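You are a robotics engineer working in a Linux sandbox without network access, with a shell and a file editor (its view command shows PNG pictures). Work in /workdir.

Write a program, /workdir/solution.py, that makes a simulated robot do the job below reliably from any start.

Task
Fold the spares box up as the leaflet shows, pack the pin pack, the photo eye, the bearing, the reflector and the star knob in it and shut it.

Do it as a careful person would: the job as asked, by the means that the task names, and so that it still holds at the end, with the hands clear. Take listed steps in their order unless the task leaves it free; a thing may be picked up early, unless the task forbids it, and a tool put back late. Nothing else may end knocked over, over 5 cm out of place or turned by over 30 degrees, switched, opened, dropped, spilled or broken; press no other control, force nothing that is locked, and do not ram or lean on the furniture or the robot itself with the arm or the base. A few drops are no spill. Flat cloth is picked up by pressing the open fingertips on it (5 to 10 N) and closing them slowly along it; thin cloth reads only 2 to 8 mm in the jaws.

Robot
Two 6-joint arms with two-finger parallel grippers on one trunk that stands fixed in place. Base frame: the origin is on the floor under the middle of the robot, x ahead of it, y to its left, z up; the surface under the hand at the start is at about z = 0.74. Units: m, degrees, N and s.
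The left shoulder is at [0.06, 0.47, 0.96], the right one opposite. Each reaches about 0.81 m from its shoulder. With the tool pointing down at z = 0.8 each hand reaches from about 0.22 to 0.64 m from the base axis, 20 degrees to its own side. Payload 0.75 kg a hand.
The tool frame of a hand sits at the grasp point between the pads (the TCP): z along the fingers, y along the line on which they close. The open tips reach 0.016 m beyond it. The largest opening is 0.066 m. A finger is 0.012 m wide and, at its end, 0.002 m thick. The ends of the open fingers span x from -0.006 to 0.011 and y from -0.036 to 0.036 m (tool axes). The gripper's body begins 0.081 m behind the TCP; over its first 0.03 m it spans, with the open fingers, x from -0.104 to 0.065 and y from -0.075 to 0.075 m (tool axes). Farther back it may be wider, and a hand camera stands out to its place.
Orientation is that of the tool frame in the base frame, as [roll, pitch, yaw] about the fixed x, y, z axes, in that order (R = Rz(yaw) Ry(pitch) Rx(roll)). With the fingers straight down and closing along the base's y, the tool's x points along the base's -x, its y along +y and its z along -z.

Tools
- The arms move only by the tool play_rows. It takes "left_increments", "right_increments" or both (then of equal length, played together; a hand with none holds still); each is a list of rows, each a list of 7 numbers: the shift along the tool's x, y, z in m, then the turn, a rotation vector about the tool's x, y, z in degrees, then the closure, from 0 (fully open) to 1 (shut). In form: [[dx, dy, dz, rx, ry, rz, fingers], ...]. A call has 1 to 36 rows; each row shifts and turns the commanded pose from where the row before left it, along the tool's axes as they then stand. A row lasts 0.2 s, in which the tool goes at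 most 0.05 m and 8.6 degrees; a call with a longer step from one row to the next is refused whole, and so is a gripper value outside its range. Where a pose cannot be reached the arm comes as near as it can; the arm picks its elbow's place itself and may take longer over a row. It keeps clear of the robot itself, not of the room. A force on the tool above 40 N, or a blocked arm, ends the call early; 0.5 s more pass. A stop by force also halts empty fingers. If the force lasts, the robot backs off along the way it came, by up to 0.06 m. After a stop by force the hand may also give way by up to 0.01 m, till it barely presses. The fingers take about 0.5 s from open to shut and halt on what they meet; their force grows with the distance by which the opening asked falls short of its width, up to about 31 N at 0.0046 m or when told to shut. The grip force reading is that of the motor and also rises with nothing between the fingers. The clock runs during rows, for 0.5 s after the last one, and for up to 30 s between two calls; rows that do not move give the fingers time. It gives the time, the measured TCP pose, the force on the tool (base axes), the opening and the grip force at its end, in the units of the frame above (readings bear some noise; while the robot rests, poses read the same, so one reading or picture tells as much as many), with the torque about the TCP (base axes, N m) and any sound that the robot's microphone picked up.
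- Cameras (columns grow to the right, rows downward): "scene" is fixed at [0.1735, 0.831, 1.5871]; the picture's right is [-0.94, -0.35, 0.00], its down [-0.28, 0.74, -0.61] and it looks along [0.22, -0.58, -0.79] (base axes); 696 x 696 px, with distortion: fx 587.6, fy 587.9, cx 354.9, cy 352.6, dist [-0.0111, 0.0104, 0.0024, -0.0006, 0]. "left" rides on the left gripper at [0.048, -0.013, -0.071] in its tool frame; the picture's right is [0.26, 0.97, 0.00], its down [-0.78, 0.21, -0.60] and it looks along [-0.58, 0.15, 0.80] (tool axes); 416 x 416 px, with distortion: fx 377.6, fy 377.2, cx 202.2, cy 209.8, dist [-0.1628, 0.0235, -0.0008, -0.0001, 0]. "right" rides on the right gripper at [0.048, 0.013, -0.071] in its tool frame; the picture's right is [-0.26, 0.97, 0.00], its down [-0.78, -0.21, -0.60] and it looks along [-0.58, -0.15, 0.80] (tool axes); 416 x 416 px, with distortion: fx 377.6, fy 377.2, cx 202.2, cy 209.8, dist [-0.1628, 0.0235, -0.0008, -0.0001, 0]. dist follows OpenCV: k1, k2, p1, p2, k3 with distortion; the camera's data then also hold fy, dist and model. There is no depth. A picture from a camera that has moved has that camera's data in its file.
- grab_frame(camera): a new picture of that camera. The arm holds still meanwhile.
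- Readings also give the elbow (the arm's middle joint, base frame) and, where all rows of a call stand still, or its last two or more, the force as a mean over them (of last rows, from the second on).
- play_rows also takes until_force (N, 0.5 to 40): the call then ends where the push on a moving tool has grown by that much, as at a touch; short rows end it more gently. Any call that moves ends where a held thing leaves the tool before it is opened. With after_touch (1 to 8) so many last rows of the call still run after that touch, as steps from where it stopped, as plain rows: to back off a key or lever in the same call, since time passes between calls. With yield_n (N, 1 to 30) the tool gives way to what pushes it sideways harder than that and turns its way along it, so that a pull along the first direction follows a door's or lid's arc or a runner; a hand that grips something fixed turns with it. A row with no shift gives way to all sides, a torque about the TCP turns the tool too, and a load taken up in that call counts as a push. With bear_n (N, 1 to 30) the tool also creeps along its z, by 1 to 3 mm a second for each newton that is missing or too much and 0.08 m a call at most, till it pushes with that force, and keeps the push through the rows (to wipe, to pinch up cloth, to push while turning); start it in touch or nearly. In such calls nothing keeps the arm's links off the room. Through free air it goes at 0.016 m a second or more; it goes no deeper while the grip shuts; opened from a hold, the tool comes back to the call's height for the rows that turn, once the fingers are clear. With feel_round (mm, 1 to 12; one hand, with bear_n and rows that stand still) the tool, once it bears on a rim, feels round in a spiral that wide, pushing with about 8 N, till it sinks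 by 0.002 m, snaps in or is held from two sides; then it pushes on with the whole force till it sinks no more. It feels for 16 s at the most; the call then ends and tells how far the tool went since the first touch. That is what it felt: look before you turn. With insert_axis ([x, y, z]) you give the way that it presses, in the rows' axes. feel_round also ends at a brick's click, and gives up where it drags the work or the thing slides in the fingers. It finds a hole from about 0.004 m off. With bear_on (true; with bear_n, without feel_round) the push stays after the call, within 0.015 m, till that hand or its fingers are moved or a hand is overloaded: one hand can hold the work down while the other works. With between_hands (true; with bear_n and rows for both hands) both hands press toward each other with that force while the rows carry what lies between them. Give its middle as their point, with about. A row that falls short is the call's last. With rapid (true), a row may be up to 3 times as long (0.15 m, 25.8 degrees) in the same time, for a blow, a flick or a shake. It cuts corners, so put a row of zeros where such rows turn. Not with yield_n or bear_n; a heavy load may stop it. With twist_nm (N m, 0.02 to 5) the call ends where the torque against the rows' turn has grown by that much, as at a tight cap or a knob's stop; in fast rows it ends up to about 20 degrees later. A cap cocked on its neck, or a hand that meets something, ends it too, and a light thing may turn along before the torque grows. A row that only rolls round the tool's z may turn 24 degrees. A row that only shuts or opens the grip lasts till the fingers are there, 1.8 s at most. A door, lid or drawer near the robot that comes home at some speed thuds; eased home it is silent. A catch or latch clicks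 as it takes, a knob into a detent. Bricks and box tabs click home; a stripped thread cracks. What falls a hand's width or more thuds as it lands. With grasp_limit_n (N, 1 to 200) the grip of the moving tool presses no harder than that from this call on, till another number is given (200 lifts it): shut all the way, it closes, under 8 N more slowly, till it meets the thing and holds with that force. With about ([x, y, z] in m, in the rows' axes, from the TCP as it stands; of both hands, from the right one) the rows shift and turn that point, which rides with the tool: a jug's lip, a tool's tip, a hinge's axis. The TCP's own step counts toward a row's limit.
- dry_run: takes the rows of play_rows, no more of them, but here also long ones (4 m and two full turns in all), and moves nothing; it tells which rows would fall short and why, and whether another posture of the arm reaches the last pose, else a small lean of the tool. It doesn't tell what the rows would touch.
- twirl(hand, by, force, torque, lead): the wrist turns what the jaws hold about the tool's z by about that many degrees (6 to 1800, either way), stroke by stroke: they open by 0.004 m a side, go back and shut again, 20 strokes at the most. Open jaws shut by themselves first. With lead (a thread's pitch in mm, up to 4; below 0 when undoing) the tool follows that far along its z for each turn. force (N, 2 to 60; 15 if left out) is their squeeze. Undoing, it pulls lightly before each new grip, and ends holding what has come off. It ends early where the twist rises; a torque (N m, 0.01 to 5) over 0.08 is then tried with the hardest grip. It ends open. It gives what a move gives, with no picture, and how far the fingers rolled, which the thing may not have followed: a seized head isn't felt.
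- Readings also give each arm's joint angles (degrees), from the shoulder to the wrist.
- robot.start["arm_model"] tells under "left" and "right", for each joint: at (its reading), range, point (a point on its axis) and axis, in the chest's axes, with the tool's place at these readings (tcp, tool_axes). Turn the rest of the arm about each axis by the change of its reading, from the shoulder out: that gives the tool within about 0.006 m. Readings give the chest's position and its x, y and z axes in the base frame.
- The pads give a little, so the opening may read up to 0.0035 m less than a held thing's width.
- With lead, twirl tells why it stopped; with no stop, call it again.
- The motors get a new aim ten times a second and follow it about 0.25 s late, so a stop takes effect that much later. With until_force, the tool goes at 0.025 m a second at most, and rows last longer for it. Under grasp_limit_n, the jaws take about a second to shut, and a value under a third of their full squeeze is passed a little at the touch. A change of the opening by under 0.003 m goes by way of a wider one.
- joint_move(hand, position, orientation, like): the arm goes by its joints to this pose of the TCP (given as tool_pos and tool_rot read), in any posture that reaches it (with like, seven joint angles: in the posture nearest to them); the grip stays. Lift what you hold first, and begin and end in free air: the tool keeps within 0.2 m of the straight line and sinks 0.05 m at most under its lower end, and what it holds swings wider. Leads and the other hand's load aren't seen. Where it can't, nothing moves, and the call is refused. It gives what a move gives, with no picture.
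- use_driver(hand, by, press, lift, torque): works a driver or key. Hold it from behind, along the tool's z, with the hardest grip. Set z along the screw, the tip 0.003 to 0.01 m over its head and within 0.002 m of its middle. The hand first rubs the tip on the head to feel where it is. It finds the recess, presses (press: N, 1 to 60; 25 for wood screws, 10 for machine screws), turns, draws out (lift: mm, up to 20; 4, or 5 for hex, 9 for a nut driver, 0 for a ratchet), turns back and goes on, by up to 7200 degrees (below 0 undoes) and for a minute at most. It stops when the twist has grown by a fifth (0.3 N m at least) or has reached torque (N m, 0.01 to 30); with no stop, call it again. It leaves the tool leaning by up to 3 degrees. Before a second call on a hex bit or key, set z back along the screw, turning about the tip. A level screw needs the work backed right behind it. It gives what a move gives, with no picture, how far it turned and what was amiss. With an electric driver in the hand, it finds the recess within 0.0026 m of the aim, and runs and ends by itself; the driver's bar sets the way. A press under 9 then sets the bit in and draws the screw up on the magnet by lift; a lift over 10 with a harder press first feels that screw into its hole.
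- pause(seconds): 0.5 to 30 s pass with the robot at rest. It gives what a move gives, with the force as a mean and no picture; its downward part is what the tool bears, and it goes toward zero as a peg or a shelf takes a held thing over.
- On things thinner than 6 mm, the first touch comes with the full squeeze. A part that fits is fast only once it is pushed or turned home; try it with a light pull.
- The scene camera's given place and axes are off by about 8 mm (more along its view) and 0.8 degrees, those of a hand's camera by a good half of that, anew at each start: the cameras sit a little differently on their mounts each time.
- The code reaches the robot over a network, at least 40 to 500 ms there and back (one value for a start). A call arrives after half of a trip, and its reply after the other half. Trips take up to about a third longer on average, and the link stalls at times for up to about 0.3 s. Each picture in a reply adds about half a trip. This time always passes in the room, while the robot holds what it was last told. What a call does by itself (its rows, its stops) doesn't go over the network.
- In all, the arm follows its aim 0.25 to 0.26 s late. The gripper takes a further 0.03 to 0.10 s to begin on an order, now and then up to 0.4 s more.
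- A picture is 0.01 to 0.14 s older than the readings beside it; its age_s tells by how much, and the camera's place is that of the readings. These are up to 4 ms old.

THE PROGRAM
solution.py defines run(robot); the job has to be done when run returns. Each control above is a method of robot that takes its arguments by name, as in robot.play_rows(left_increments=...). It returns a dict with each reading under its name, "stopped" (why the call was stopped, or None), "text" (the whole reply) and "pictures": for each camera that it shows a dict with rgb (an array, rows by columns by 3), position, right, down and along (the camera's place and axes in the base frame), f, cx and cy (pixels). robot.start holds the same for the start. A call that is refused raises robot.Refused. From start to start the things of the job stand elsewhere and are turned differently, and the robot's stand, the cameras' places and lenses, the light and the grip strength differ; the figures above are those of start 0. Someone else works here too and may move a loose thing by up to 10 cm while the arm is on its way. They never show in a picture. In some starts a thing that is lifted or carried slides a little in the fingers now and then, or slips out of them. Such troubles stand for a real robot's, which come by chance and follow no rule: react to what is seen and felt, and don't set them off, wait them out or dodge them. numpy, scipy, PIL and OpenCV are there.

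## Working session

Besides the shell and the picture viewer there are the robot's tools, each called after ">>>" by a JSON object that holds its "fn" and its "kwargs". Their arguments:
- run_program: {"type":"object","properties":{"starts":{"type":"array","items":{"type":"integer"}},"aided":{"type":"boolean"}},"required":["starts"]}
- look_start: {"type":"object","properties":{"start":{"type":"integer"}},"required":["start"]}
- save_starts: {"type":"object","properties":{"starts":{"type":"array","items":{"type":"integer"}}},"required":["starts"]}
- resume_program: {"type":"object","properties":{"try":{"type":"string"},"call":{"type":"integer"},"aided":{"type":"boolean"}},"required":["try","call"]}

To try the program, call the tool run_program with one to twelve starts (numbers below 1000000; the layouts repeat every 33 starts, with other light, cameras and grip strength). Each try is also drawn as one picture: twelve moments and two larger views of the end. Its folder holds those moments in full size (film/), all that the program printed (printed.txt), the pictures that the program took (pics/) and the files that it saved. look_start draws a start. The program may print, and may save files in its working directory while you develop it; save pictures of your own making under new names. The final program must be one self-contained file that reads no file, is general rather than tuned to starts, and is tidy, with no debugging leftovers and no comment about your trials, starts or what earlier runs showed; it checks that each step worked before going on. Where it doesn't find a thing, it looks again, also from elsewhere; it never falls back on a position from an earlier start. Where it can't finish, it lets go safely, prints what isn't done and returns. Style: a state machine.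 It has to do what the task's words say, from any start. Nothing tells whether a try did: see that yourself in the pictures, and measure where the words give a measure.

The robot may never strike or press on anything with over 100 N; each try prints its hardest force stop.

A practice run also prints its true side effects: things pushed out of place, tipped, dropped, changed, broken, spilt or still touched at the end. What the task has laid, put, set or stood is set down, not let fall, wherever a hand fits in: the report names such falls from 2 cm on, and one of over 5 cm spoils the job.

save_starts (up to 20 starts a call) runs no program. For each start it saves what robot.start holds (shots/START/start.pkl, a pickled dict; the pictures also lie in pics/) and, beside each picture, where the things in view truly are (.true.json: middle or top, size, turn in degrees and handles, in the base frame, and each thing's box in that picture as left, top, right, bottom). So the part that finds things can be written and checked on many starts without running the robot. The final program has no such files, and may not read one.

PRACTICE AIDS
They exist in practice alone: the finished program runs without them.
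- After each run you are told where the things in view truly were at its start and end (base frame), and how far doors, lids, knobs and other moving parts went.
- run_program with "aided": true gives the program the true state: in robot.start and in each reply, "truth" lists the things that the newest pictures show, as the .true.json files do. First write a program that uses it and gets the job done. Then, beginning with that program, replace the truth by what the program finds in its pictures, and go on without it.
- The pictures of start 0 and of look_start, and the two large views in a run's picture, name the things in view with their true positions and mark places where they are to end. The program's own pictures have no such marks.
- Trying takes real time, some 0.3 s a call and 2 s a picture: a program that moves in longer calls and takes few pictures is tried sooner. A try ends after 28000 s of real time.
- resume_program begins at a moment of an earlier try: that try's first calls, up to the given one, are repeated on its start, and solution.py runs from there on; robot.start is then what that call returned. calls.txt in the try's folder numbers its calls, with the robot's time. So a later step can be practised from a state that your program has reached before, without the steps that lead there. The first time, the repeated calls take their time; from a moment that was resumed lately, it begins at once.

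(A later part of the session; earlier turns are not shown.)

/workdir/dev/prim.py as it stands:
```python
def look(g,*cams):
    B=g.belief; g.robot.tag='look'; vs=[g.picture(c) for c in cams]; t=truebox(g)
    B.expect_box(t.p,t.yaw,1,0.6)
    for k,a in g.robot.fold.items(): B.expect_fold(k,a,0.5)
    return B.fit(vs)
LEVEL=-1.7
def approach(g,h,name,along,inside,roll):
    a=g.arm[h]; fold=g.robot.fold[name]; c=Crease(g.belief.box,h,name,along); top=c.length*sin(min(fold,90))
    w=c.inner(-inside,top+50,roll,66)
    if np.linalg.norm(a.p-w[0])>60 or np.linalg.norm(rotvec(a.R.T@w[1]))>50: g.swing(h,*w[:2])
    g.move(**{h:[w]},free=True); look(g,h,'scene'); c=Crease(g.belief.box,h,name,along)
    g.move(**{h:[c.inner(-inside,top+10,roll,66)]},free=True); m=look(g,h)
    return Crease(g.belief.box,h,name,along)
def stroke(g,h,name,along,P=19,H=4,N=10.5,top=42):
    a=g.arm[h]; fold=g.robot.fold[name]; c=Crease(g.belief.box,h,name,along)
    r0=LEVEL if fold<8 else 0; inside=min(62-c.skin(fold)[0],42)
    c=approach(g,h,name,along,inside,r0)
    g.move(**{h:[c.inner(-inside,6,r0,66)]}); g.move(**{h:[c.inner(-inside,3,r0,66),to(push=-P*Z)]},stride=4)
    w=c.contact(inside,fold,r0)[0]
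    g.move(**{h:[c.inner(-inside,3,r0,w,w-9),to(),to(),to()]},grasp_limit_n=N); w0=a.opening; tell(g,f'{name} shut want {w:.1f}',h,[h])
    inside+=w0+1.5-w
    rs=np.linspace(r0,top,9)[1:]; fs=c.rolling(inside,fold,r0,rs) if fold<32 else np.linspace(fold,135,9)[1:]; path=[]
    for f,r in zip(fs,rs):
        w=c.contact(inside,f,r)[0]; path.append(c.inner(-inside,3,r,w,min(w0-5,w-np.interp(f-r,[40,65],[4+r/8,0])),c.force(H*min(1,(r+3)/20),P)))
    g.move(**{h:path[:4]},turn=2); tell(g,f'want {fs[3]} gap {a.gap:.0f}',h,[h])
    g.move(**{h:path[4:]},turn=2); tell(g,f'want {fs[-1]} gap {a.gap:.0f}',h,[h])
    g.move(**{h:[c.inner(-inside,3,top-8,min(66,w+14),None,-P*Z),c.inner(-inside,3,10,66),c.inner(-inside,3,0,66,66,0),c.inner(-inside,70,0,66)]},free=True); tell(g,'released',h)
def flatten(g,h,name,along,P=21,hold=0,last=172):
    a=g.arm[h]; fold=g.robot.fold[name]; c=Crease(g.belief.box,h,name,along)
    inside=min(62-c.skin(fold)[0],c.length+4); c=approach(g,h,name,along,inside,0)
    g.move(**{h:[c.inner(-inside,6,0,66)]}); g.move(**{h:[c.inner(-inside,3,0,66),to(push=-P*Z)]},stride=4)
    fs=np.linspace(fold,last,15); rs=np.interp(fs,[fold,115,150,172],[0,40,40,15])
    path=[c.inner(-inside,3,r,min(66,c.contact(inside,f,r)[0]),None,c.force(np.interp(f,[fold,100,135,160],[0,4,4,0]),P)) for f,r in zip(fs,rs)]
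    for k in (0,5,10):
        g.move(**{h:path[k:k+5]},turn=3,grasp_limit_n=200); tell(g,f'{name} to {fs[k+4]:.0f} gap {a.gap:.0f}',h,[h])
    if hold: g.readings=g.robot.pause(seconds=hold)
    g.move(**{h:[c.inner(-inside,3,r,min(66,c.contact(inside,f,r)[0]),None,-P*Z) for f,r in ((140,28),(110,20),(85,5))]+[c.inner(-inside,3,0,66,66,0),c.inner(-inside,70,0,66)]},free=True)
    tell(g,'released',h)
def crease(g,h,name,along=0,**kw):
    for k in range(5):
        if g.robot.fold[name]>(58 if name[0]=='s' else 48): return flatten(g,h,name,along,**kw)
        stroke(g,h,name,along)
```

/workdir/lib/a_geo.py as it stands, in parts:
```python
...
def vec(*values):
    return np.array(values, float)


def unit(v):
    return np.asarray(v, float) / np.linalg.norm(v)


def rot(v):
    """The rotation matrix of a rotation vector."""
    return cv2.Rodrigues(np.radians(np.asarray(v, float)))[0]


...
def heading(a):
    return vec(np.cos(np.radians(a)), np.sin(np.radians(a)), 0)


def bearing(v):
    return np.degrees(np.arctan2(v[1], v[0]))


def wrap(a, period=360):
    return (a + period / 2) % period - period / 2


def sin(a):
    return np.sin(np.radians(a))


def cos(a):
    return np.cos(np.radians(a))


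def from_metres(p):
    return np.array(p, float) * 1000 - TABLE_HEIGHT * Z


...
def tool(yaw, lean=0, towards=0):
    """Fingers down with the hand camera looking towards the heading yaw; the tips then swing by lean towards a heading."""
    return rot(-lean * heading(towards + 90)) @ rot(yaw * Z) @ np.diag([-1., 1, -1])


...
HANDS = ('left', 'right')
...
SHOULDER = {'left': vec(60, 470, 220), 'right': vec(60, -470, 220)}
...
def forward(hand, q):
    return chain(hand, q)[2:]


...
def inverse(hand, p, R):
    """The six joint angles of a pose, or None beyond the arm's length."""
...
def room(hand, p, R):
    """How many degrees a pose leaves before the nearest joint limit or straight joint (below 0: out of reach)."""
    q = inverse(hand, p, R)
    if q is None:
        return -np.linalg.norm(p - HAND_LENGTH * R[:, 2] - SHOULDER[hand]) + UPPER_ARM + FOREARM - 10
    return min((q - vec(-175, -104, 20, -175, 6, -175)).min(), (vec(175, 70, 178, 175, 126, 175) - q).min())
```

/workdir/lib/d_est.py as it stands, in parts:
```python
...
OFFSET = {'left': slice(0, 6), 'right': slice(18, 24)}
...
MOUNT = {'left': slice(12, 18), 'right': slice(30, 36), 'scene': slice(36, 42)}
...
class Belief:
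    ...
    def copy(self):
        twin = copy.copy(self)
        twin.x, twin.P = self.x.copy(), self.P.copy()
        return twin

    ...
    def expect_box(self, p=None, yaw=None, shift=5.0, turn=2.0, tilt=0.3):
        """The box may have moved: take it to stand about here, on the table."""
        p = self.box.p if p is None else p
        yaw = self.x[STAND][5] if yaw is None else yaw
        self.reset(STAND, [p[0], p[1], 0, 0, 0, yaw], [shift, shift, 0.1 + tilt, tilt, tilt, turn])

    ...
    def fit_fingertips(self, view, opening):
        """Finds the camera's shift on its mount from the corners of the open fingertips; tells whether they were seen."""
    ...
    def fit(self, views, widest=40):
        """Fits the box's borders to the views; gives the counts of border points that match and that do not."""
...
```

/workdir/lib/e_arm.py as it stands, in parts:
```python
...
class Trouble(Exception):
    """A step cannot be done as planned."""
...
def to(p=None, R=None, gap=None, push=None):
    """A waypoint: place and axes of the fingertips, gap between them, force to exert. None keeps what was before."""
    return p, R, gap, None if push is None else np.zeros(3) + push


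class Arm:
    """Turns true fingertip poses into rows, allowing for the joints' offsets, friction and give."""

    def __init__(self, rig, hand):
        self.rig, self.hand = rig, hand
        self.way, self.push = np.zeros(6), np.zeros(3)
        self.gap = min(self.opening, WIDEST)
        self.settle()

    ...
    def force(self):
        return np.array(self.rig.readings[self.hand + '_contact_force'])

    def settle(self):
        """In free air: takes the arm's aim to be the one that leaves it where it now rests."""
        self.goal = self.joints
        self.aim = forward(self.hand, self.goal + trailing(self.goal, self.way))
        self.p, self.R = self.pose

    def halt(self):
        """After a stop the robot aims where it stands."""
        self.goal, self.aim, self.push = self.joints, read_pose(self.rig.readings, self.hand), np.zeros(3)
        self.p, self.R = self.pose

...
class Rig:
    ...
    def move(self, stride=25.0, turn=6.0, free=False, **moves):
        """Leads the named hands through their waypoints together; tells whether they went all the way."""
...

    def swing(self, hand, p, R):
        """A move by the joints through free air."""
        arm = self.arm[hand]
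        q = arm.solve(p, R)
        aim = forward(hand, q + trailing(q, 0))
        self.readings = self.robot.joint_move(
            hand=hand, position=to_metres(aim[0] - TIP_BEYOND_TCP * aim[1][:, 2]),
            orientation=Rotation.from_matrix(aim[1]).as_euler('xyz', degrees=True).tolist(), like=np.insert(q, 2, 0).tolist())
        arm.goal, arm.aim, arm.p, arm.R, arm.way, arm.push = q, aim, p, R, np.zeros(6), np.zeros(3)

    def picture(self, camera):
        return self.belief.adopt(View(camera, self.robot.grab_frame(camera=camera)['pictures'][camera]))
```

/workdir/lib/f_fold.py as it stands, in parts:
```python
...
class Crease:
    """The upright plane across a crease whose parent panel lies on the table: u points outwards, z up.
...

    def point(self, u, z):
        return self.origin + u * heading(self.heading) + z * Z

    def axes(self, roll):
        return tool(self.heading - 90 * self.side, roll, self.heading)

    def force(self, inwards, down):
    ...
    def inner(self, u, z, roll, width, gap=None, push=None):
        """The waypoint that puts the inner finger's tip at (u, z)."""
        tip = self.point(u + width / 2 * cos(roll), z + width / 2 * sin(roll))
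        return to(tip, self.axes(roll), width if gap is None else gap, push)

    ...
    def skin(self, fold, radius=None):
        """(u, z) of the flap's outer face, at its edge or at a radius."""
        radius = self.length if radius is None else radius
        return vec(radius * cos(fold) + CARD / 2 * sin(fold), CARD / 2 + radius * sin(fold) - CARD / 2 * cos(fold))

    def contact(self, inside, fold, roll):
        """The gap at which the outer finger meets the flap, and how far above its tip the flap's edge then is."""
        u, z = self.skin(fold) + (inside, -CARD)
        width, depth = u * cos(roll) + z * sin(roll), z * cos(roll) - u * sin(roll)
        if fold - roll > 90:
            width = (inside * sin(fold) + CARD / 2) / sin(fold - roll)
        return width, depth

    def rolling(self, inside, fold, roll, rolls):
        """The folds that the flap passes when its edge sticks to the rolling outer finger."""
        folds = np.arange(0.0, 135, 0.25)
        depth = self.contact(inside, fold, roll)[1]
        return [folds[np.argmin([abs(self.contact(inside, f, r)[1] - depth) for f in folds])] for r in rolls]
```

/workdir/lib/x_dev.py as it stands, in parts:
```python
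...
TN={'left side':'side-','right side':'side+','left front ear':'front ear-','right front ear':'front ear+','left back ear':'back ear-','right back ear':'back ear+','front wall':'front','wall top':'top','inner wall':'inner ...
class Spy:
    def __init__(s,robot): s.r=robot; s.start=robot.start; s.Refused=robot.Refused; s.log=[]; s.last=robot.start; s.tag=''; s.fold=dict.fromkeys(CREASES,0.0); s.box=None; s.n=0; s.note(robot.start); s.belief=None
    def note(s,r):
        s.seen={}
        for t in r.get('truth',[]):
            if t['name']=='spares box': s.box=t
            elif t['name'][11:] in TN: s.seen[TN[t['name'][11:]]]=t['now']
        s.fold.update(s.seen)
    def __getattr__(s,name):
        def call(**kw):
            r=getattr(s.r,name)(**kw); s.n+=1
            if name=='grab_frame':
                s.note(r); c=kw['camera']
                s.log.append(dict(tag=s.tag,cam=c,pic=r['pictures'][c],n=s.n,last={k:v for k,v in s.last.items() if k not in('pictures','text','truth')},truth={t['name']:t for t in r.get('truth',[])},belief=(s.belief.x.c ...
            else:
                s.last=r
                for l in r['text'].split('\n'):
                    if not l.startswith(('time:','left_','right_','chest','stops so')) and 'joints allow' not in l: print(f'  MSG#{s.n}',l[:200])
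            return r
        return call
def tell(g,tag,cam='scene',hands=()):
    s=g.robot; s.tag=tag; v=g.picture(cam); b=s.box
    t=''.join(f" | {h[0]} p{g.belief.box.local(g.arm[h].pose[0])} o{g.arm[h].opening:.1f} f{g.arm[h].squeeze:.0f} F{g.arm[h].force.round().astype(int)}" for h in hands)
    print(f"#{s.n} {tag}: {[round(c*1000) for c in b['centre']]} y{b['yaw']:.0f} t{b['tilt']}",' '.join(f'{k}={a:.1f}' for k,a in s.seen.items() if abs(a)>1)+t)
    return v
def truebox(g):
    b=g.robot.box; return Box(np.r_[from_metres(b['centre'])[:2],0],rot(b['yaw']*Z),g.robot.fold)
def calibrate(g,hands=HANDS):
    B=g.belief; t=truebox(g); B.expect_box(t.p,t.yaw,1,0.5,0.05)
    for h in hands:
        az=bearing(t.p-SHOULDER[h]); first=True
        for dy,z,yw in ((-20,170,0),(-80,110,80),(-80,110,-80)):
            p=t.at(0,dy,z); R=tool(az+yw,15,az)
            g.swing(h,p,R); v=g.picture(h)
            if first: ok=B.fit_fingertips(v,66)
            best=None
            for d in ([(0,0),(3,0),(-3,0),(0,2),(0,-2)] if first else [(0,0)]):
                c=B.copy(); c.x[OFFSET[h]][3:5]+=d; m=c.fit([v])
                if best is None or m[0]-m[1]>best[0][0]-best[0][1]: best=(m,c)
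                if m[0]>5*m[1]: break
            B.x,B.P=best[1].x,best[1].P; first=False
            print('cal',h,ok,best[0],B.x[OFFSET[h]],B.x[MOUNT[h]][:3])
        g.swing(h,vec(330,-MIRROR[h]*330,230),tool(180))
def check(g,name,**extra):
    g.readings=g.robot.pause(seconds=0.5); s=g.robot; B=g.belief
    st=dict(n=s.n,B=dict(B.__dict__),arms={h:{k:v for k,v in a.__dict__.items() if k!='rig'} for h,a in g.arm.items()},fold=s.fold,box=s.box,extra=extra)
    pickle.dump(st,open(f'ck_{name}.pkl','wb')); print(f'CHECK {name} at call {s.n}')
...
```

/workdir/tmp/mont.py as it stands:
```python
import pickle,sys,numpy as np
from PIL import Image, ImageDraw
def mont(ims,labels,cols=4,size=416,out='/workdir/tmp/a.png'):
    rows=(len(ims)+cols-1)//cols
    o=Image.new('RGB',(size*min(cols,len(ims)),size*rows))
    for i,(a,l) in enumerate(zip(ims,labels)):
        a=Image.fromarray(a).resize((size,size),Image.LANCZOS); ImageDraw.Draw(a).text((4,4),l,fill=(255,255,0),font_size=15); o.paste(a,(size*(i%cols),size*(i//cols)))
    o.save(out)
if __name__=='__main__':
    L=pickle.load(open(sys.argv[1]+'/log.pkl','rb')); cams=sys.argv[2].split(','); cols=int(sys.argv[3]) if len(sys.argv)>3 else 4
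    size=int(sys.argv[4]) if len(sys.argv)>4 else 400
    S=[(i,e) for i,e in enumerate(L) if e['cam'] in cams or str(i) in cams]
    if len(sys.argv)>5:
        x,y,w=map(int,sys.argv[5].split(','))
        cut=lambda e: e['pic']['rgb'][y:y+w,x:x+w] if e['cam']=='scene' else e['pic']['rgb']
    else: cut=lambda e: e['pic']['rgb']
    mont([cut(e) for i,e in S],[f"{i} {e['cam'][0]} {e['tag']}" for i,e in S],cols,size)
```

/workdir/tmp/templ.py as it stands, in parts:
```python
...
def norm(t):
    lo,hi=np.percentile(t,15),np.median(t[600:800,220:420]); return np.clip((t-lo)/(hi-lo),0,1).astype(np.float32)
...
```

View /workdir/tmp/a.png

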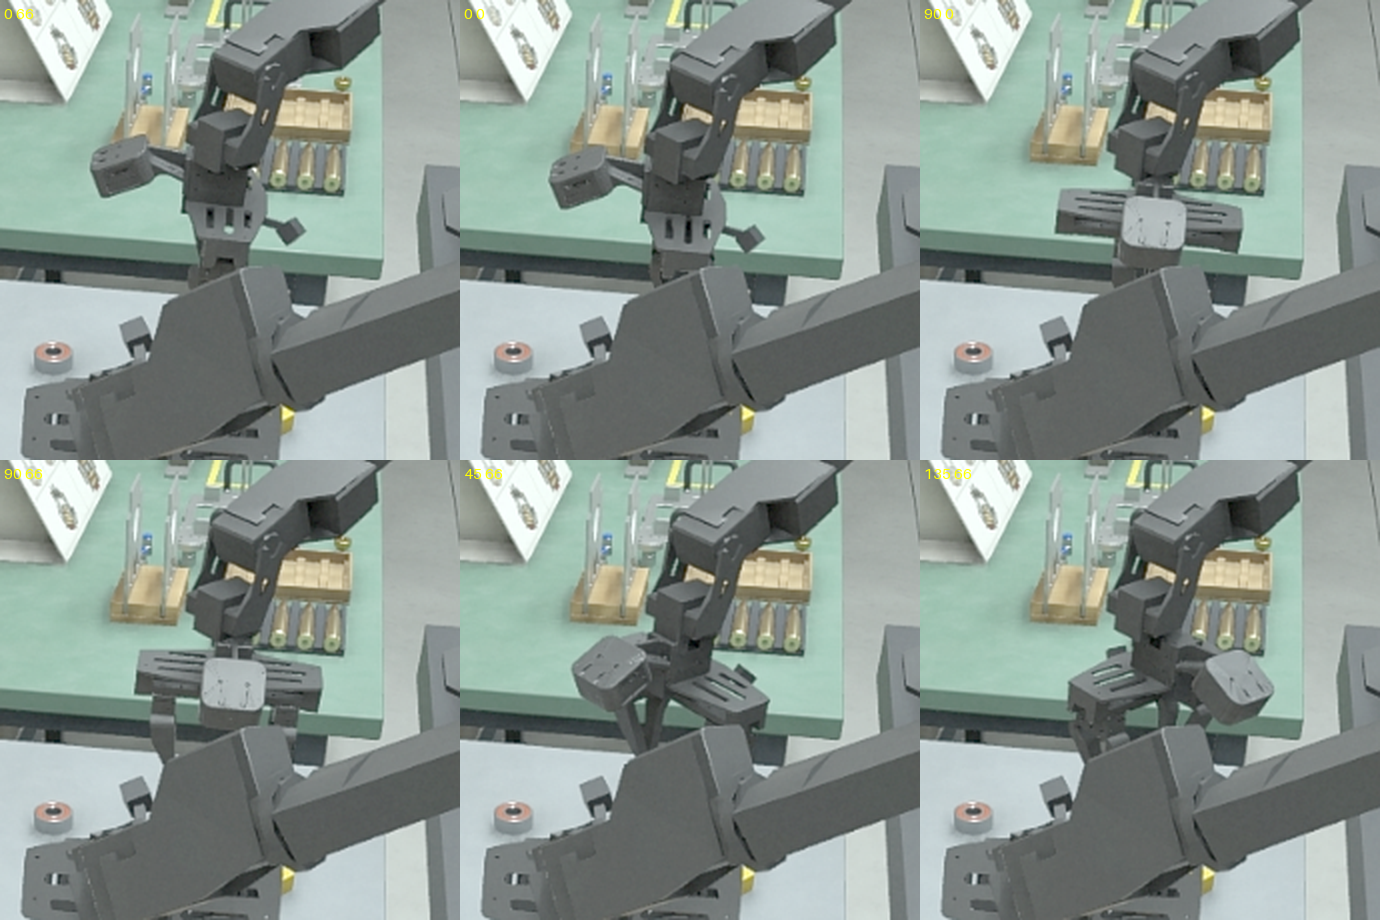

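```bash
cd /workdir; python - <<'E'
s=open('lib/e_arm.py').read()
old=s[s.index("    def swing(self"):s.index("    def picture(self")]
new='''    def travel(self, hand, p, R, gap=None, height=90.0):
        """Through free air: up to a height, across by the joints and down again."""
        arm = self.arm[hand]
        ends = [inverse(hand, *raised(hand, at, axes, height)) for at, axes in ((arm.p, arm.R), (p, R))]
        count = int(np.abs(ends[1] - ends[0]).max() / 7) + 1
        across = [forward(hand, ends[0] + (ends[1] - ends[0]) * t) for t in np.linspace(0, 1, count + 1)]
        floor = min(across[0][0][2], across[-1][0][2])
        across = [to(*raised(hand, at, axes, floor)) for at, axes in across]
        if not self.move(**{hand: across[:1] + [to(*across[0][:2], gap, 0)] + across[1:] + [to(p, R)]}, stride=40, turn=8, free=True):
            raise Trouble(f'the {hand} arm was stopped on its way: {self.readings["stopped"]}')

    def aimed(self, hand, target, distance, azimuth, elevation, spin=0):
        """The fingertips' pose at which the hand camera looks at a target, along a heading and downwards."""
        along = cos(elevation) * heading(azimuth) - sin(elevation) * Z
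        right = heading(azimuth - 90)
        at, axes = self.belief.seat[hand]
        R = rot(spin * along) @ np.c_[right, np.cross(along, right), along] @ axes.T
        return target - distance * along - R @ at, R

'''
s=s.replace(old,new)
s=s.replace('''class Arm:''','''def raised(hand, p, R, height):
    """The pose lifted to at least a height, and drawn in as far as the arm's length then asks."""
    p = vec(p[0], p[1], max(p[2], height))
    for _ in range(10):
        if room(hand, p, R) < 0.5:
            p = p + 5 * unit((SHOULDER[hand] - p) * (1, 1, 0))
    return p, R


class Arm:''')
open('lib/e_arm.py','w').write(s)

s=open('lib/x_dev.py').read()
old=s[s.index("def calibrate("):s.index("def check(")]
new='''REST={'left':(vec(300,700,220),tool(30)),'right':(vec(330,-330,230),tool(0))}
def rest(g,h,height=90): g.travel(h,*REST[h],66,height)
def calibrate(g,hands=HANDS):
    B=g.belief
    for h in hands:
        g.picture('scene'); t=truebox(g); B.expect_box(t.p,t.yaw,1,0.5,0.05)
        T=t.at(0,-70 if abs(t.yaw)<90 or h=='left' else 200); az=bearing(T-SHOULDER[h]); first=True
        for da,spin in ((0,0),(45,45),(-45,-45)):
            opts=[g.aimed(h,T,d,az+da*k,el,spin) for k in (1,.5,0) for d,el in ((230,60),(260,50),(320,45),(380,40),(450,35))]
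            p,R=next(o for o in opts if room(h,*o)>8 and o[0][0]>230)
            g.travel(h,p,R); g.robot.tag='cal'; v=g.picture(h)
            if first: ok=B.fit_fingertips(v,66)
            best=None
            for d in ([(0,0),(3,0),(-3,0),(0,2),(0,-2)] if first else [(0,0)]):
                c=B.copy(); c.x[OFFSET[h]][3:5]+=d; m=c.fit([v])
                if best is None or m[0]-m[1]>best[0][0]-best[0][1]: best=(m,c)
                if m[0]>5*m[1]: break
            B.x,B.P=best[1].x,best[1].P; first=False; g.arm[h].settle()
            print('cal',h,p,ok,best[0],B.x[OFFSET[h]],B.x[MOUNT[h]][:3])
        rest(g,h)
'''
s=s.replace(old,new)
s=s.replace("            if t['name']=='spares box': s.box=t\n","            if t['name'] in PARTN: s.parts[t['name']]=t\n            if t['name']=='spares box': s.box=t\n")
s=s.replace("s.log=[];","s.log=[]; s.parts={};").replace("class Spy:","PARTN=('pin pack','photo eye','bearing','reflector','star knob')\nclass Spy:")
open('lib/x_dev.py','w').write(s)

s=open('lib/f_fold.py').read()
s=s.replace('''        return tool(self.heading - 90 * self.side, roll, self.heading)
''','''        return tool(self.heading - 90 * self.side, roll, self.heading) @ rot(self.pitch * max(0, roll) / 42 * Y)
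''').replace('''else -1

    def point''','''else -1
        self.pitch = 0

    def point''')
open('lib/f_fold.py','w').write(s)

s=open('dev/prim.py').read()
old=s[s.index("def approach("):s.index("def stroke(")]
new='''def crease_of(g,h,name,along):
    c=Crease(g.belief.box,h,'top' if name=='inner' else name,along)
    if name=='inner': c.length=50.5
    def score(pitch):
        c.pitch=pitch; return min(12,min(room(h,*c.inner(-25,3,r,50)[:2]) for r in range(0,45,6)))-abs(pitch)/20
    c.pitch=max((0,10,-10,20,-20),key=score)
    return c
def foldof(g,name):
    f=g.robot.fold
    return f['top']+0.87*f['inner'] if name=='inner' else f[name]
def approach(g,h,name,along,inside,roll):
    a=g.arm[h]; fold=foldof(g,name); c=crease_of(g,h,name,along); top=c.length*sin(min(fold,90))
    w=c.inner(-inside,max(70,top+40),roll,66); g.travel(h,*w[:3],height=70)
    look(g,h,'scene'); c=crease_of(g,h,name,along)
    g.move(**{h:[c.inner(-inside,top+10,roll,66)]},free=True); m=look(g,h)
    return crease_of(g,h,name,along)
'''
s=s.replace(old,new)
s=s.replace("fold=g.robot.fold[name]; c=Crease(g.belief.box,h,name,along)","fold=foldof(g,name); c=crease_of(g,h,name,along)")
s+='''
def grasp(h,p,yaws):
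    opts=[]
    az=bearing(p-SHOULDER[h])
    for y in yaws:
        for pitch in range(-50,51,10):
            for roll in (0,-8,8):
                R=tool(y)@rot(pitch*Y)@rot(roll*X); m=min(room(h,p,R),room(h,p+50*Z,R))
                if pitch>-35 or True: opts.append((min(m,10)-abs(pitch)/10-abs(roll)/3-abs(wrap(y-az))/100,y,R))
    return max(opts,key=lambda o:o[0])
def shift_part(g,h,name,dest):
    t=g.robot.parts[name]; p=from_metres(t['centre']); p[2]=4; a=g.arm[h]
    yaws=[t['yaw'],t['yaw']+180] if name not in('bearing','star knob') else [bearing(p-SHOULDER[h])]
    _,y,R=grasp(h,p,yaws); g.travel(h,p+50*Z,R,66); g.move(**{h:[to(p)]},stride=12); g.move(**{h:[to(gap=0),to(),to()]},grasp_limit_n=15)
    R2=max([rot((d-y)*Z)@R for d in (90,-90)],key=lambda R:room(h,dest,R))
    g.travel(h,dest+15*Z,R2,None,50); g.move(**{h:[to(dest+5*Z)]},stride=4); g.move(**{h:[to(gap=66),to(),to(),to(dest+60*Z)]},free=True)
def carry(g,h,name,along,dest,yaw):
    a=g.arm[h]; look(g,'scene'); c=Crease(g.belief.box,h,name,along); f=g.robot.fold[name]
    w=to(c.point(*c.skin(f,20)-(1.5,0)),c.axes(f-90)); g.travel(h,w[0]-45*w[1][:,2],w[1],40); look(g,h)
    c=Crease(g.belief.box,h,name,along); w=to(c.point(*c.skin(f,20)-(1.5,0)),c.axes(f-90))
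    g.move(**{h:[w]},stride=10); g.move(**{h:[to(gap=0),to(),to()]},grasp_limit_n=200); b=g.belief.box; path=[]
    for t in np.linspace(0,1,12):
        T=rot(t*wrap(yaw-b.yaw)*Z); path.append(to(b.p+t*(dest-b.p)+T@(w[0]-b.p)+5*Z,T@w[1]))
    g.move(**{h:path+[to(path[-1][0]-5*Z)]},stride=15,turn=4); g.move(**{h:[to(gap=40),to(),to(),to(a.p-60*a.R[:,2])]},free=True); tell(g,'carried',h)
def press_at(g,h,x,y,R,P=15,z=3):
    b=g.belief.box; p=b.at(x,y,z); R=b.R@R
    g.travel(h,p+50*Z,R,0); g.move(**{h:[to(p+4*Z)]},stride=12); g.move(**{h:[to(p),to(push=-P*Z)]},stride=4)
def let_go(g,h):
    a=g.arm[h]; g.move(**{h:[to(push=0),to(a.p+80*Z)]},free=True)
def ear(g,h,end,s,rho=34,z=14):
    a=g.arm[h]; mark='+' if s>0 else '-'; name=f"{'back' if end>0 else 'front'} ear{mark}"
    def path():
        b=g.belief.box; out=45*cos(g.robot.fold['side'+mark]); hx=86.5+out*z/45
        R=b.R@tool(-90*end); pts=[]
        for e in (-25,0,20,40,60,80,100,120,140,155):
            x=hx-rho*sin(e)+np.interp(e,[-25,40,100,155],[5,5,0,-1]); y=76+rho*cos(e)
            gap=max(0,86.5+out+8-x) if e>0 else 0
            pts.append(to(b.at(s*(x+gap/2),end*y,z),R,gap))
        return pts,to(b.at(s*(hx-3),end*(76-rho*0.85),z),R,0)
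    pts,_=path(); g.travel(h,pts[0][0]+55*Z,pts[0][1],0); look(g,h); pts,last=path()
    g.move(**{h:[to(pts[0][0]+40*Z),pts[0]]},stride=12,free=True)
    g.move(**{h:pts[1:6]},stride=7,grasp_limit_n=200); tell(g,name+' 80',h,[h])
    g.move(**{h:pts[6:]},stride=7); tell(g,name+' 155',h,[h])
    g.move(**{h:[last,to(),to()]},stride=4); tell(g,name+' shut',h,[h])
    g.move(**{h:pts[:4:-1]+[to(pts[5][0]+55*Z)]},stride=9,free=True); tell(g,'released',h)
'''
open('dev/prim.py','w').write(s)
E
cat > dev/e15.py <<'E'
def main(g):
    for name in ('wing+','wing-','side-'):
        crease(g,'left',name,last=150 if name[0]=='s' else 172,hold=10)
    rest(g,'left'); check(g,'creased'); calibrate(g,['right'])
    for n,d in (('photo eye',(270,-280)),('pin pack',(480,-290)),('star knob',(400,-310)),('reflector',(620,-280))):
        g.picture('scene'); shift_part(g,'right',n,vec(*d,0))
    rest(g,'right'); carry(g,'left','side-',0,vec(355,10,0),0); check(g,'carried')
E
./mk e15.py 030_start24/ck_flap
```

```text
(no output)
```

>>> {"fn": "resume_program", "kwargs": {"try": "030_start24", "call": 133, "aided": true}}

```text
start 24: the program crashed; ended at 450 s after 215 calls; force stops 1, the hardest at 40 N; side effects: none; picture: runs/032_start24/film.png
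truly, at the start (base frame, m): spares box middle [0.425, 0.226, 0.741], turned 3.0 degrees; pin pack middle [0.324, -0.062, 0.751], turned 164.0 degrees; spares box inside top [0.425, 0.228, 0.743], turned 3.0 degrees; photo eye middle [0.321, -0.162, 0.75], turned -130.0 degrees; bearing middle [0.546, -0.243, 0.748], turned 52.0 degrees; reflector middle [0.521, 0.012, 0.748], turned 169.0 degrees; star knob middle [0.459, -0.023, 0.752], turned 1.0 degrees; spares box left side middle [0.316, 0.221, 0.741], turned to 0.0 degrees (shut 90.0, open 0.0); spares box left front ear middle [0.32, 0.117, 0.741], turned to -0.0 degrees (shut 90.0, open 0.0); spares box front wall middle [0.429, 0.124, 0.741], turned to -0.0 degrees (shut 90.0, open 0.0); spares box wall top middle [0.43, 0.099, 0.741], turned to -0.0 degrees (shut 90.0, open 0.0); spares box left back ear middle [0.311, 0.322, 0.741], turned to 0.0 degrees (shut 90.0, open 0.0); spares box back wall middle [0.42, 0.328, 0.741], turned to -0.0 degrees (shut 90.0, open 0.0); spares box inner wall middle [0.432, 0.073, 0.741], turned to 0.0 degrees (shut 90.0, open 0.0); spares box right side middle [0.534, 0.231, 0.741], turned to 0.0 degrees (shut 90.0, open 0.0); spares box right front ear middle [0.538, 0.127, 0.741], turned to -0.0 degrees (shut 90.0, open 0.0)
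truly, at the end (base frame, m): spares box middle [0.406, 0.228, 0.741], turned -1.0 degrees; pin pack middle [0.324, -0.062, 0.751], turned 164.0 degrees; spares box inside top [0.406, 0.23, 0.743], turned -1.0 degrees; photo eye middle [0.321, -0.162, 0.75], turned -130.0 degrees; bearing middle [0.546, -0.243, 0.748], turned 52.0 degrees; reflector middle [0.521, 0.012, 0.748], turned 169.0 degrees; star knob middle [0.459, -0.023, 0.752], turned 1.0 degrees; spares box lid flap middle [0.409, 0.497, 0.759], turned to 100.3 degrees (shut 90.0, open 0.0); spares box inner wall middle [0.403, 0.075, 0.743], turned to -0.1 degrees (shut 90.0, open 0.0); spares box wall top middle [0.404, 0.101, 0.742], turned to -0.1 degrees (shut 90.0, open 0.0); spares box left front ear middle [0.295, 0.126, 0.742], turned to 0.6 degrees (shut 90.0, open 0.0); spares box front wall middle [0.404, 0.127, 0.742], turned to 0.8 degrees (shut 90.0, open 0.0); spares box right front ear middle [0.498, 0.123, 0.763], turned to -7.4 degrees (shut 90.0, open 0.0); spares box lid middle [0.408, 0.427, 0.742], turned to -0.1 degrees (shut 90.0, open 0.0); spares box right lid wing middle [0.488, 0.428, 0.759], turned to 98.4 degrees (shut 90.0, open 0.0); spares box left side middle [0.296, 0.23, 0.742], turned to 0.3 degrees (shut 90.0, open 0.0)
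truly, parts that move: spares box left side turns from 90 (shut) to 0 (open) degrees: 0 at the start, 0 to 1 on the way, 0.3 at the end; spares box left front ear turns from 90 (shut) to 0 (open) degrees: -0 at the start, -0 to 0.6 on the way, 0.6 at the end; spares box front wall turns from 90 (shut) to 0 (open) degrees: -0 at the start, -0 to 0.9 on the way, 0.8 at the end; spares box wall top turns from 90 (shut) to 0 (open) degrees: -0 at the start, -0.1 to -0 on the way, -0.1 at the end; spares box left back ear turns from 90 (shut) to 0 (open) degrees: 0 at the start, 0 to 0.6 on the way, 0.6 at the end; spares box back wall turns from 90 (shut) to 0 (open) degrees: -0 at the start, -0.4 to 0.1 on the way, 0.1 at the end; spares box inner wall turns from 90 (shut) to 0 (open) degrees: 0 at the start, -0.1 to 0 on the way, -0.1 at the end; spares box right side turns from 90 (shut) to 0 (open) degrees: 0 at the start, 0 to 80.8 on the way, 79.6 at the end
41] y-1 t0 side+=80.0 wing-=98.0 | l p[-100.8   -0.1    1.2] o63.1 f9 F[ 0  0 15]
#296 want 31.5 gap 56: [395, 231, 741] y-1 t0 side+=80.0 wing-=98.0 | l p[-96.8   0.1  11.7] o57.3 f0 F[-8  3 17]
#298 want 61.25 gap 47: [394, 231, 741] y-1 t0 side+=80.0 back ear+=-7.7 | l p[-88.3   0.5  17.1] o45.7 f0 F[-11   2  16]
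#300 released: [399, 231, 741] y-1 t0 side+=79.9 wing-=98.0
#309 side- shut want 62.0: [398, 231, 741] y-1 t0 side+=79.9 wing-=98.0 | l p[-102.1    1.3    1.2] o61.4 f9 F[-2  2 20]
#311 want 31.25 gap 54: [397, 231, 741] y-1 t0 side+=79.9 wing-=97.9 | l p[-99.    1.8  11.7] o57.5 f0 F[-8  4 22]
#313 want 60.25 gap 46: [396, 231, 741] y-1 t0 side+=79.9 back ear+=-7.7 | l p[-89.8   1.7  16.8] o44.5 f0 F[-10   3  18]
  MSG#314 stopped in row 2 (left hand): the force on the tool passed its limit at 40 N (the readings are from after the stop); the commanded pose is now the measured one
#315 released: [400, 230, 741] y-1 t0 side+=79.8 wing-=97.9
#324 side- shut want 62.0: [400, 230, 741] y-1 t0 side+=79.8 wing-=97.9 | l p[-101.9    1.4    1.3] o60.5 f9 F[-2  2 18]
#326 want 30.5 gap 53: [399, 230, 741] y-1 t0 side+=79.8 wing-=97.9 | l p[-96.6   1.6  10.8] o51.9 f0 F[-8  4 18]
#328 want 59.0 gap 46: [399, 230, 741] y-1 t0 side+=79.8 back ear+=-7.7 | l p[-88.8   1.4  16.4] o43.3 f0 F[-10   4  17]
#330 released: [403, 229, 741] y-1 t0 side+=79.7 wing-=97.9
#339 side- shut want 62.0: [402, 229, 741] y-1 t0 side+=79.7 wing-=97.9 | l p[-102.1   -1.3    1.2] o60.9 f9 F[-2  0 18]
#341 want 31.0 gap 54: [401, 229, 741] y-1 t0 side+=79.7 wing-=97.9 | l p[-98.3  -1.1  11.5] o57.0 f0 F[-9  2 19]
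#343 want 59.75 gap 46: [401, 229, 741] y-1 t0 side+=79.7 front ear+=-7.4 | l p[-89.6  -0.9  16.4] o43.9 f0 F[-10   2  15]
#345 released: [406, 228, 741] y-1 t0 side+=79.6 wing-=97.9
CHECK creased at call 347
Traceback (most recent call last):
  File "solution.py", line 804, in run
    try: main(g)
         ~~~~^^^
  File "solution.py", line 909, in main
    rest(g,'left'); check(g,'creased'); calibrate(g,['right'])
                                        ~~~~~~~~~^^^^^^^^^^^^^
  File "solution.py", line 780, in calibrate
    p,R=next(o for o in opts if room(h,*o)>8 and o[0][0]>230)
        ~~~~^^^^^^^^^^^^^^^^^^^^^^^^^^^^^^^^^^^^^^^^^^^^^^^^^
StopIteration
```

```bash
cd /workdir; sed -E 's/(back|front) ear\+=-7\.[0-9] ?//g; s/(flap=100|side\+=(80|79))\.[0-9] ?//g; s/ t0//' runs/032_start24/printed.txt | cut -c1-150 | head -44; python - <<'E'
import pickle
L=pickle.load(open('/workdir/runs/032_start24/log.pkl','rb'))
I=[i for i,e in enumerate(L) if e['tag'].startswith('side- shut')]; print(I)
import os
i=I[1]; os.system(f'python tmp/mont.py runs/032_start24 {i-1},{i},{i+1},{I[3]-1},{I[3]},{I[3]+1} 3 400')
E
```

```text
#142 wing+ shut want 62.1: [392, 233, 742] y-1 | l p[ 87.9 199.3   2.8] o58.8 f10 F[ 4  0 24]
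#144 want 36.25 gap 51: [393, 233, 742] y-1 wing+=8.3 | l p[ 82.3 199.3  12.8] o50.0 f0 F[-3 -1 27]
#146 want 70.5 gap 40: [395, 233, 742] y-1 wing+=8.3 | l p[ 74.  199.3  17.5] o38.8 f0 F[-5  1 28]
#148 released: [395, 232, 742] y-1 wing+=8.3 
#157 wing+ shut want 62.0: [395, 232, 742] y-1 wing+=8.6 | l p[ 87.  200.2   3.7] o56.4 f13 F[-2  0 23]
#159 want 41.5 gap 48: [395, 232, 742] y-1 wing+=42.0 | l p[ 83.4 200.   13.5] o52.7 f7 F[-2 -3 33]
#161 want 73.5 gap 38: [395, 232, 742] y-1 wing+=66.7 | l p[ 80.3 199.7  18.4] o39.3 f7 F[ 8  3 18]
#163 released: [388, 233, 742] y-1 wing+=31.4 
#172 wing+ shut want 62.0: [388, 233, 742] y-1 wing+=31.4 | l p[ 81.4 200.    3.1] o57.6 f10 F[ 1  0 23]
#174 want 72.0 gap 45: [388, 233, 742] y-1 wing+=73.5 | l p[ 73.8 198.9  12.2] o46.7 f6 F[-4 -1 28]
#176 want 121.0 gap 28: [390, 233, 742] y-1 wing+=118.5 | l p[ 63.2 199.3  12.3] o25.7 f0 F[-6  3 29]
#178 released: [388, 233, 742] y-1 wing+=64.3 
#187 wing+ to 95 gap 50: [388, 233, 742] y-1 wing+=88.6 | l p[ 63.  197.8  13.4] o49.0 f0 F[-2 -2 24]
#189 wing+ to 134 gap 31: [388, 233, 742] y-1 wing+=124.3 | l p[ 51.5 198.3  13.1] o31.8 f0 F[-5  0 33]
#191 wing+ to 172 gap 18: [388, 233, 742] y-1 wing+=164.7 | l p[ 52.4 197.2   6.4] o17.3 f0 F[-1  0 20]
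#194 released: [384, 234, 742] y0 wing+=98.6 
#203 wing- shut want 62.0: [383, 234, 742] y0 wing-=1.1 wing+=98.6 | l p[-88.5 198.8   3.8] o60.7 f9 F[-5  0 23]
#205 want 38.0 gap 52: [383, 233, 742] y0 wing+=98.6 | l p[-82.3 198.3  12.8] o50.3 f0 F[-9  0 20]
#207 want 73.5 gap 41: [383, 234, 742] y0 wing+=98.6 | l p[-73.5 198.   17. ] o38.4 f0 F[-11   0  17]
#209 released: [386, 233, 742] y0 wing+=98.5 
#218 wing- shut want 62.0: [385, 233, 742] y0 wing+=98.5 | l p[-88.4 199.5   3. ] o61.4 f10 F[-3  0 28]
#220 want 38.25 gap 53: [385, 233, 742] y0 wing-=1.4 wing+=98.5 | l p[-82.2 199.   12.3] o51.7 f0 F[-9  0 21]
#222 want 74.0 gap 41: [385, 233, 742] y0 wing-=1.4 wing+=98.5 | l p[-72.9 198.5  16.1] o38.8 f0 F[-10   1  18]
#224 released: [387, 233, 742] y-1 wing-=1.4 wing+=98.5 
#233 wing- shut want 62.0: [386, 233, 742] y-1 wing-=1.4 wing+=98.5 | l p[-88.4 200.3   2.5] o62.2 f10 F[-5  1 22]
#235 want 39.25 gap 53: [386, 233, 742] y-1 wing-=39.1 wing+=98.5 | l p[-84.5 199.8  13.2] o58.3 f9 F[-14   2  22]
#237 want 75.75 gap 41: [386, 233, 742] y-1 wing-=76.4 wing+=98.5 | l p[-75.  199.7  19.3] o47.9 f8 F[-14   2  25]
#239 released: [390, 233, 742] y-1 wing-=35.7 wing+=98.5 
#248 wing- shut want 62.0: [389, 233, 742] y0 wing-=36.3 wing+=98.5 | l p[-81.7 199.9   3. ] o58.8 f9 F[-2  1 22]
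#250 want 85.35 gap 44: [389, 233, 742] y0 wing-=84.2 wing+=98.5 | l p[-72.3 199.9  10.5] o43.5 f0 F[-11   1  20]
#252 want 135.0 gap 23: [389, 233, 742] y0 wing-=134.7 wing+=98.5 | l p[-60.2 199.7   9.3] o21.1 f0 F[-8  0 21]
#254 released: [390, 233, 742] y0 wing-=71.0 wing+=98.5 
#263 wing- to 100 gap 47: [388, 232, 742] y0 wing-=88.6 wing+=98.5 | l p[-68.2 199.8  13.8] o49.5 f0 F[-15   2  27]
#265 wing- to 136 gap 30: [388, 232, 742] y0 wing-=130.5 wing+=98.5 | l p[-57.4 199.3  11.6] o27.4 f0 F[-13   1  25]
#267 wing- to 172 gap 18: [389, 232, 742] y0 wing-=163.4 wing+=98.5 | l p[-55.3 199.7   5.1] o17.9 f0 F[ 0 -1 26]
#270 released: [394, 232, 742] y0 wing-=98.0 wing+=98.5 
#279 side- shut want 62.1: [393, 232, 741] y-1 wing-=98.0 | l p[-100.9    0.3    1. ] o63.1 f10 F[-1  1 16]
#281 want 31.5 gap 56: [392, 232, 741] y-1 wing-=98.0 | l p[-95.8   0.7  10.9] o54.4 f0 F[-8  4 16]
#283 want 61.25 gap 47: [392, 232, 741] y-1 | l p[-88.9   0.5  18.2] o49.5 f0 F[-11   4  18]
#285 released: [396, 231, 741] y-1 wing-=98.0
#294 side- shut want 62.1: [396, 231, 741] y-1 wing-=98.0 | l p[-100.8   -0.1    1.2] o63.1 f9 F[ 0  0 15]
#296 want 31.5 gap 56: [395, 231, 741] y-1 wing-=98.0 | l p[-96.8   0.1  11.7] o57.3 f0 F[-8  3 17]
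#298 want 61.25 gap 47: [394, 231, 741] y-1 | l p[-88.3   0.5  17.1] o45.7 f0 F[-11   2  16]
#300 released: [399, 231, 741] y-1 wing-=98.0
[66, 73, 80, 87, 94]
```

View /workdir/tmp/a.png

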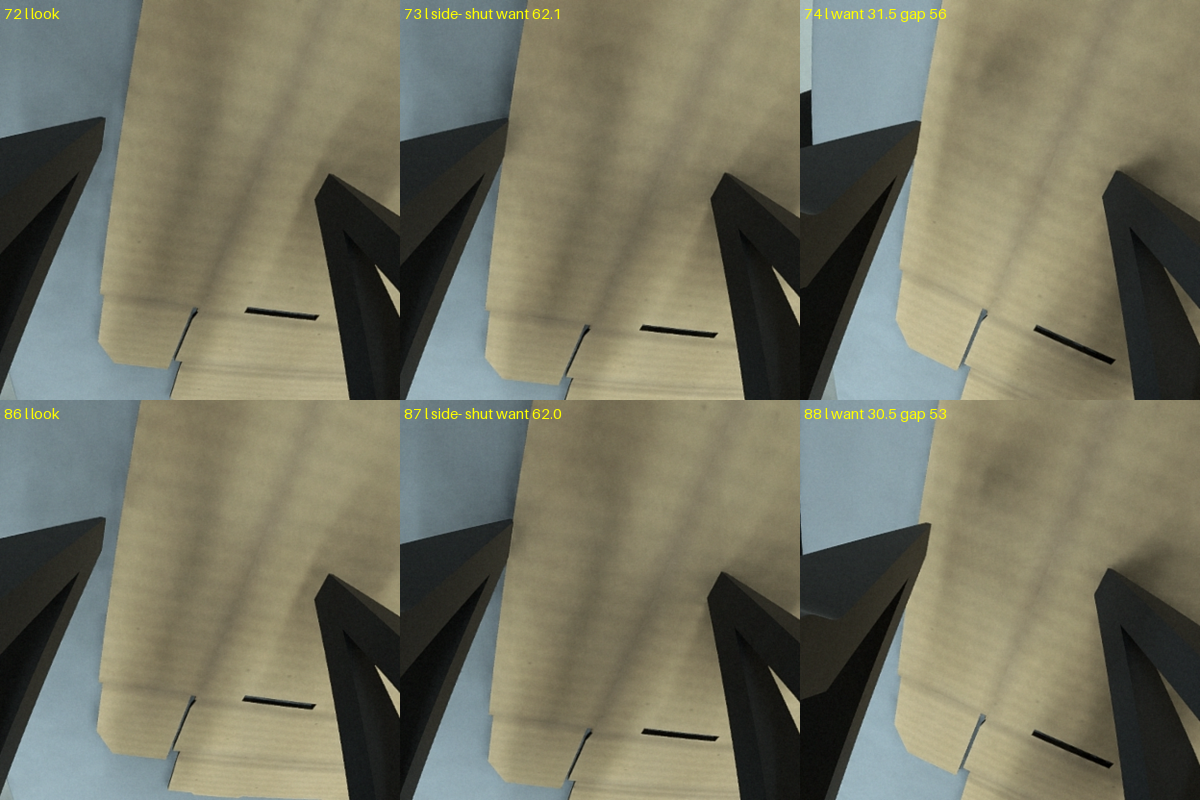

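```bash
cd /workdir; python - <<'E'
s=open('dev/prim.py').read()
old=s[s.index("def stroke("):s.index("def flatten(")]
new='''def stroke(g,h,name,along,P=19,H=4,N=10.5,top=42,dip=-4.3,turn=2.5,quiet=False):
    a=g.arm[h]; fold=foldof(g,name); c=crease_of(g,h,name,along)
    r0=-1.5 if fold<8 else 0; inside=min(62-c.skin(fold)[0],42)
    c=approach(g,h,name,along,inside,r0)
    g.move(**{h:[c.inner(-inside,6,r0,66)]}); g.move(**{h:[c.inner(-inside,3,r0,66),to(push=-P*Z)]},stride=4)
    w=c.contact(inside,fold,r0)[0]
    g.move(**{h:[c.inner(-inside,3,r0,w,w-5),to(),to(),to()]},grasp_limit_n=N); w0=a.opening
    if not quiet: tell(g,f'{name} shut want {w:.1f}',h,[h])
    inside+=w0+1.5-w; path=[]; lead=min(w0-4,a.gap); extra=4
    if fold<8:
        inside-=2; w=w0-0.5; extra=6
        path=[c.inner(-inside,3,r,w,lead-d) for r,d in ((-3,0),(dip,0),(dip,0),(-3.3,1.2),(-2.3,2.4),(-1,3.6))]; lead-=3.6
    rs=np.linspace(r0,top,9)[1:]; fs=c.rolling(inside,fold,-2.8 if fold<8 else 0,rs) if fold<32 else np.linspace(fold,135,9)[1:]
    for f,r in zip(fs,rs):
        w=c.contact(inside,f,r)[0]; path.append(c.inner(-inside,3,r,w,min(lead,w-np.interp(f-r,[40,65],[extra+r/10,0])),c.force(H*min(1,(r+3)/20),P)))
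    g.move(**{h:path},turn=turn); tell(g,f'{name} w0 {w0:.1f} want {fs[-1]} gap {a.gap:.0f}',h,[h])
    g.move(**{h:[c.inner(-inside,3,top-8,min(66,w+14),None,-10*Z),c.inner(-inside,3,10,66),c.inner(-inside,3,0,66,66,0),c.inner(-inside,70,0,66)]},free=True)
    if quiet: g.picture(h)
    else: tell(g,'released',h)
'''
s=s.replace(old,new); open('dev/prim.py','w').write(s)
s=open('lib/x_dev.py').read()
old=s[s.index("        for da,spin in"):s.index("            g.travel(h,p,R); g.robot.tag='cal'")]
new='''        opts=[(d,g.aimed(h,T,d,az+da,el,spin)) for d in (230,300,380,460) for da in (0,-30,30,-60,60) for el in (60,45,33) for spin in (0,-40,40,-80,80)]
        opts=[(d,o,inverse(h,*o)[3:]) for d,o in opts if room(h,*o)>10 and 240<o[0][0]<520 and o[0][2]>90 and -o[1][2,2]>cos(40) and abs(inverse(h,*o)[5])<100]; used=[]
        for k in range(3):
            d,(p,R),q=max(opts,key=lambda o:-o[0]/4+(min(np.linalg.norm(o[2]-u) for u in used) if used else -abs(o[2][2])-abs(o[2][0]))); used.append(q)
'''
s=s.replace(old,new); open('lib/x_dev.py','w').write(s)
E
cat > dev/e16.py <<'E'
def main(g):
    calibrate(g,['left'])
    for name in ('inner','flap','wing+','wing-','side-','side+'):
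        try: stroke(g,'left',name,0,quiet=True)
        except Trouble as e: print(name,e); g.arm['left'].halt(); g.move(left=[to(g.arm['left'].p+60*Z,gap=66)],free=True)
E
./mk e16.py
```

```text
(no output)
```

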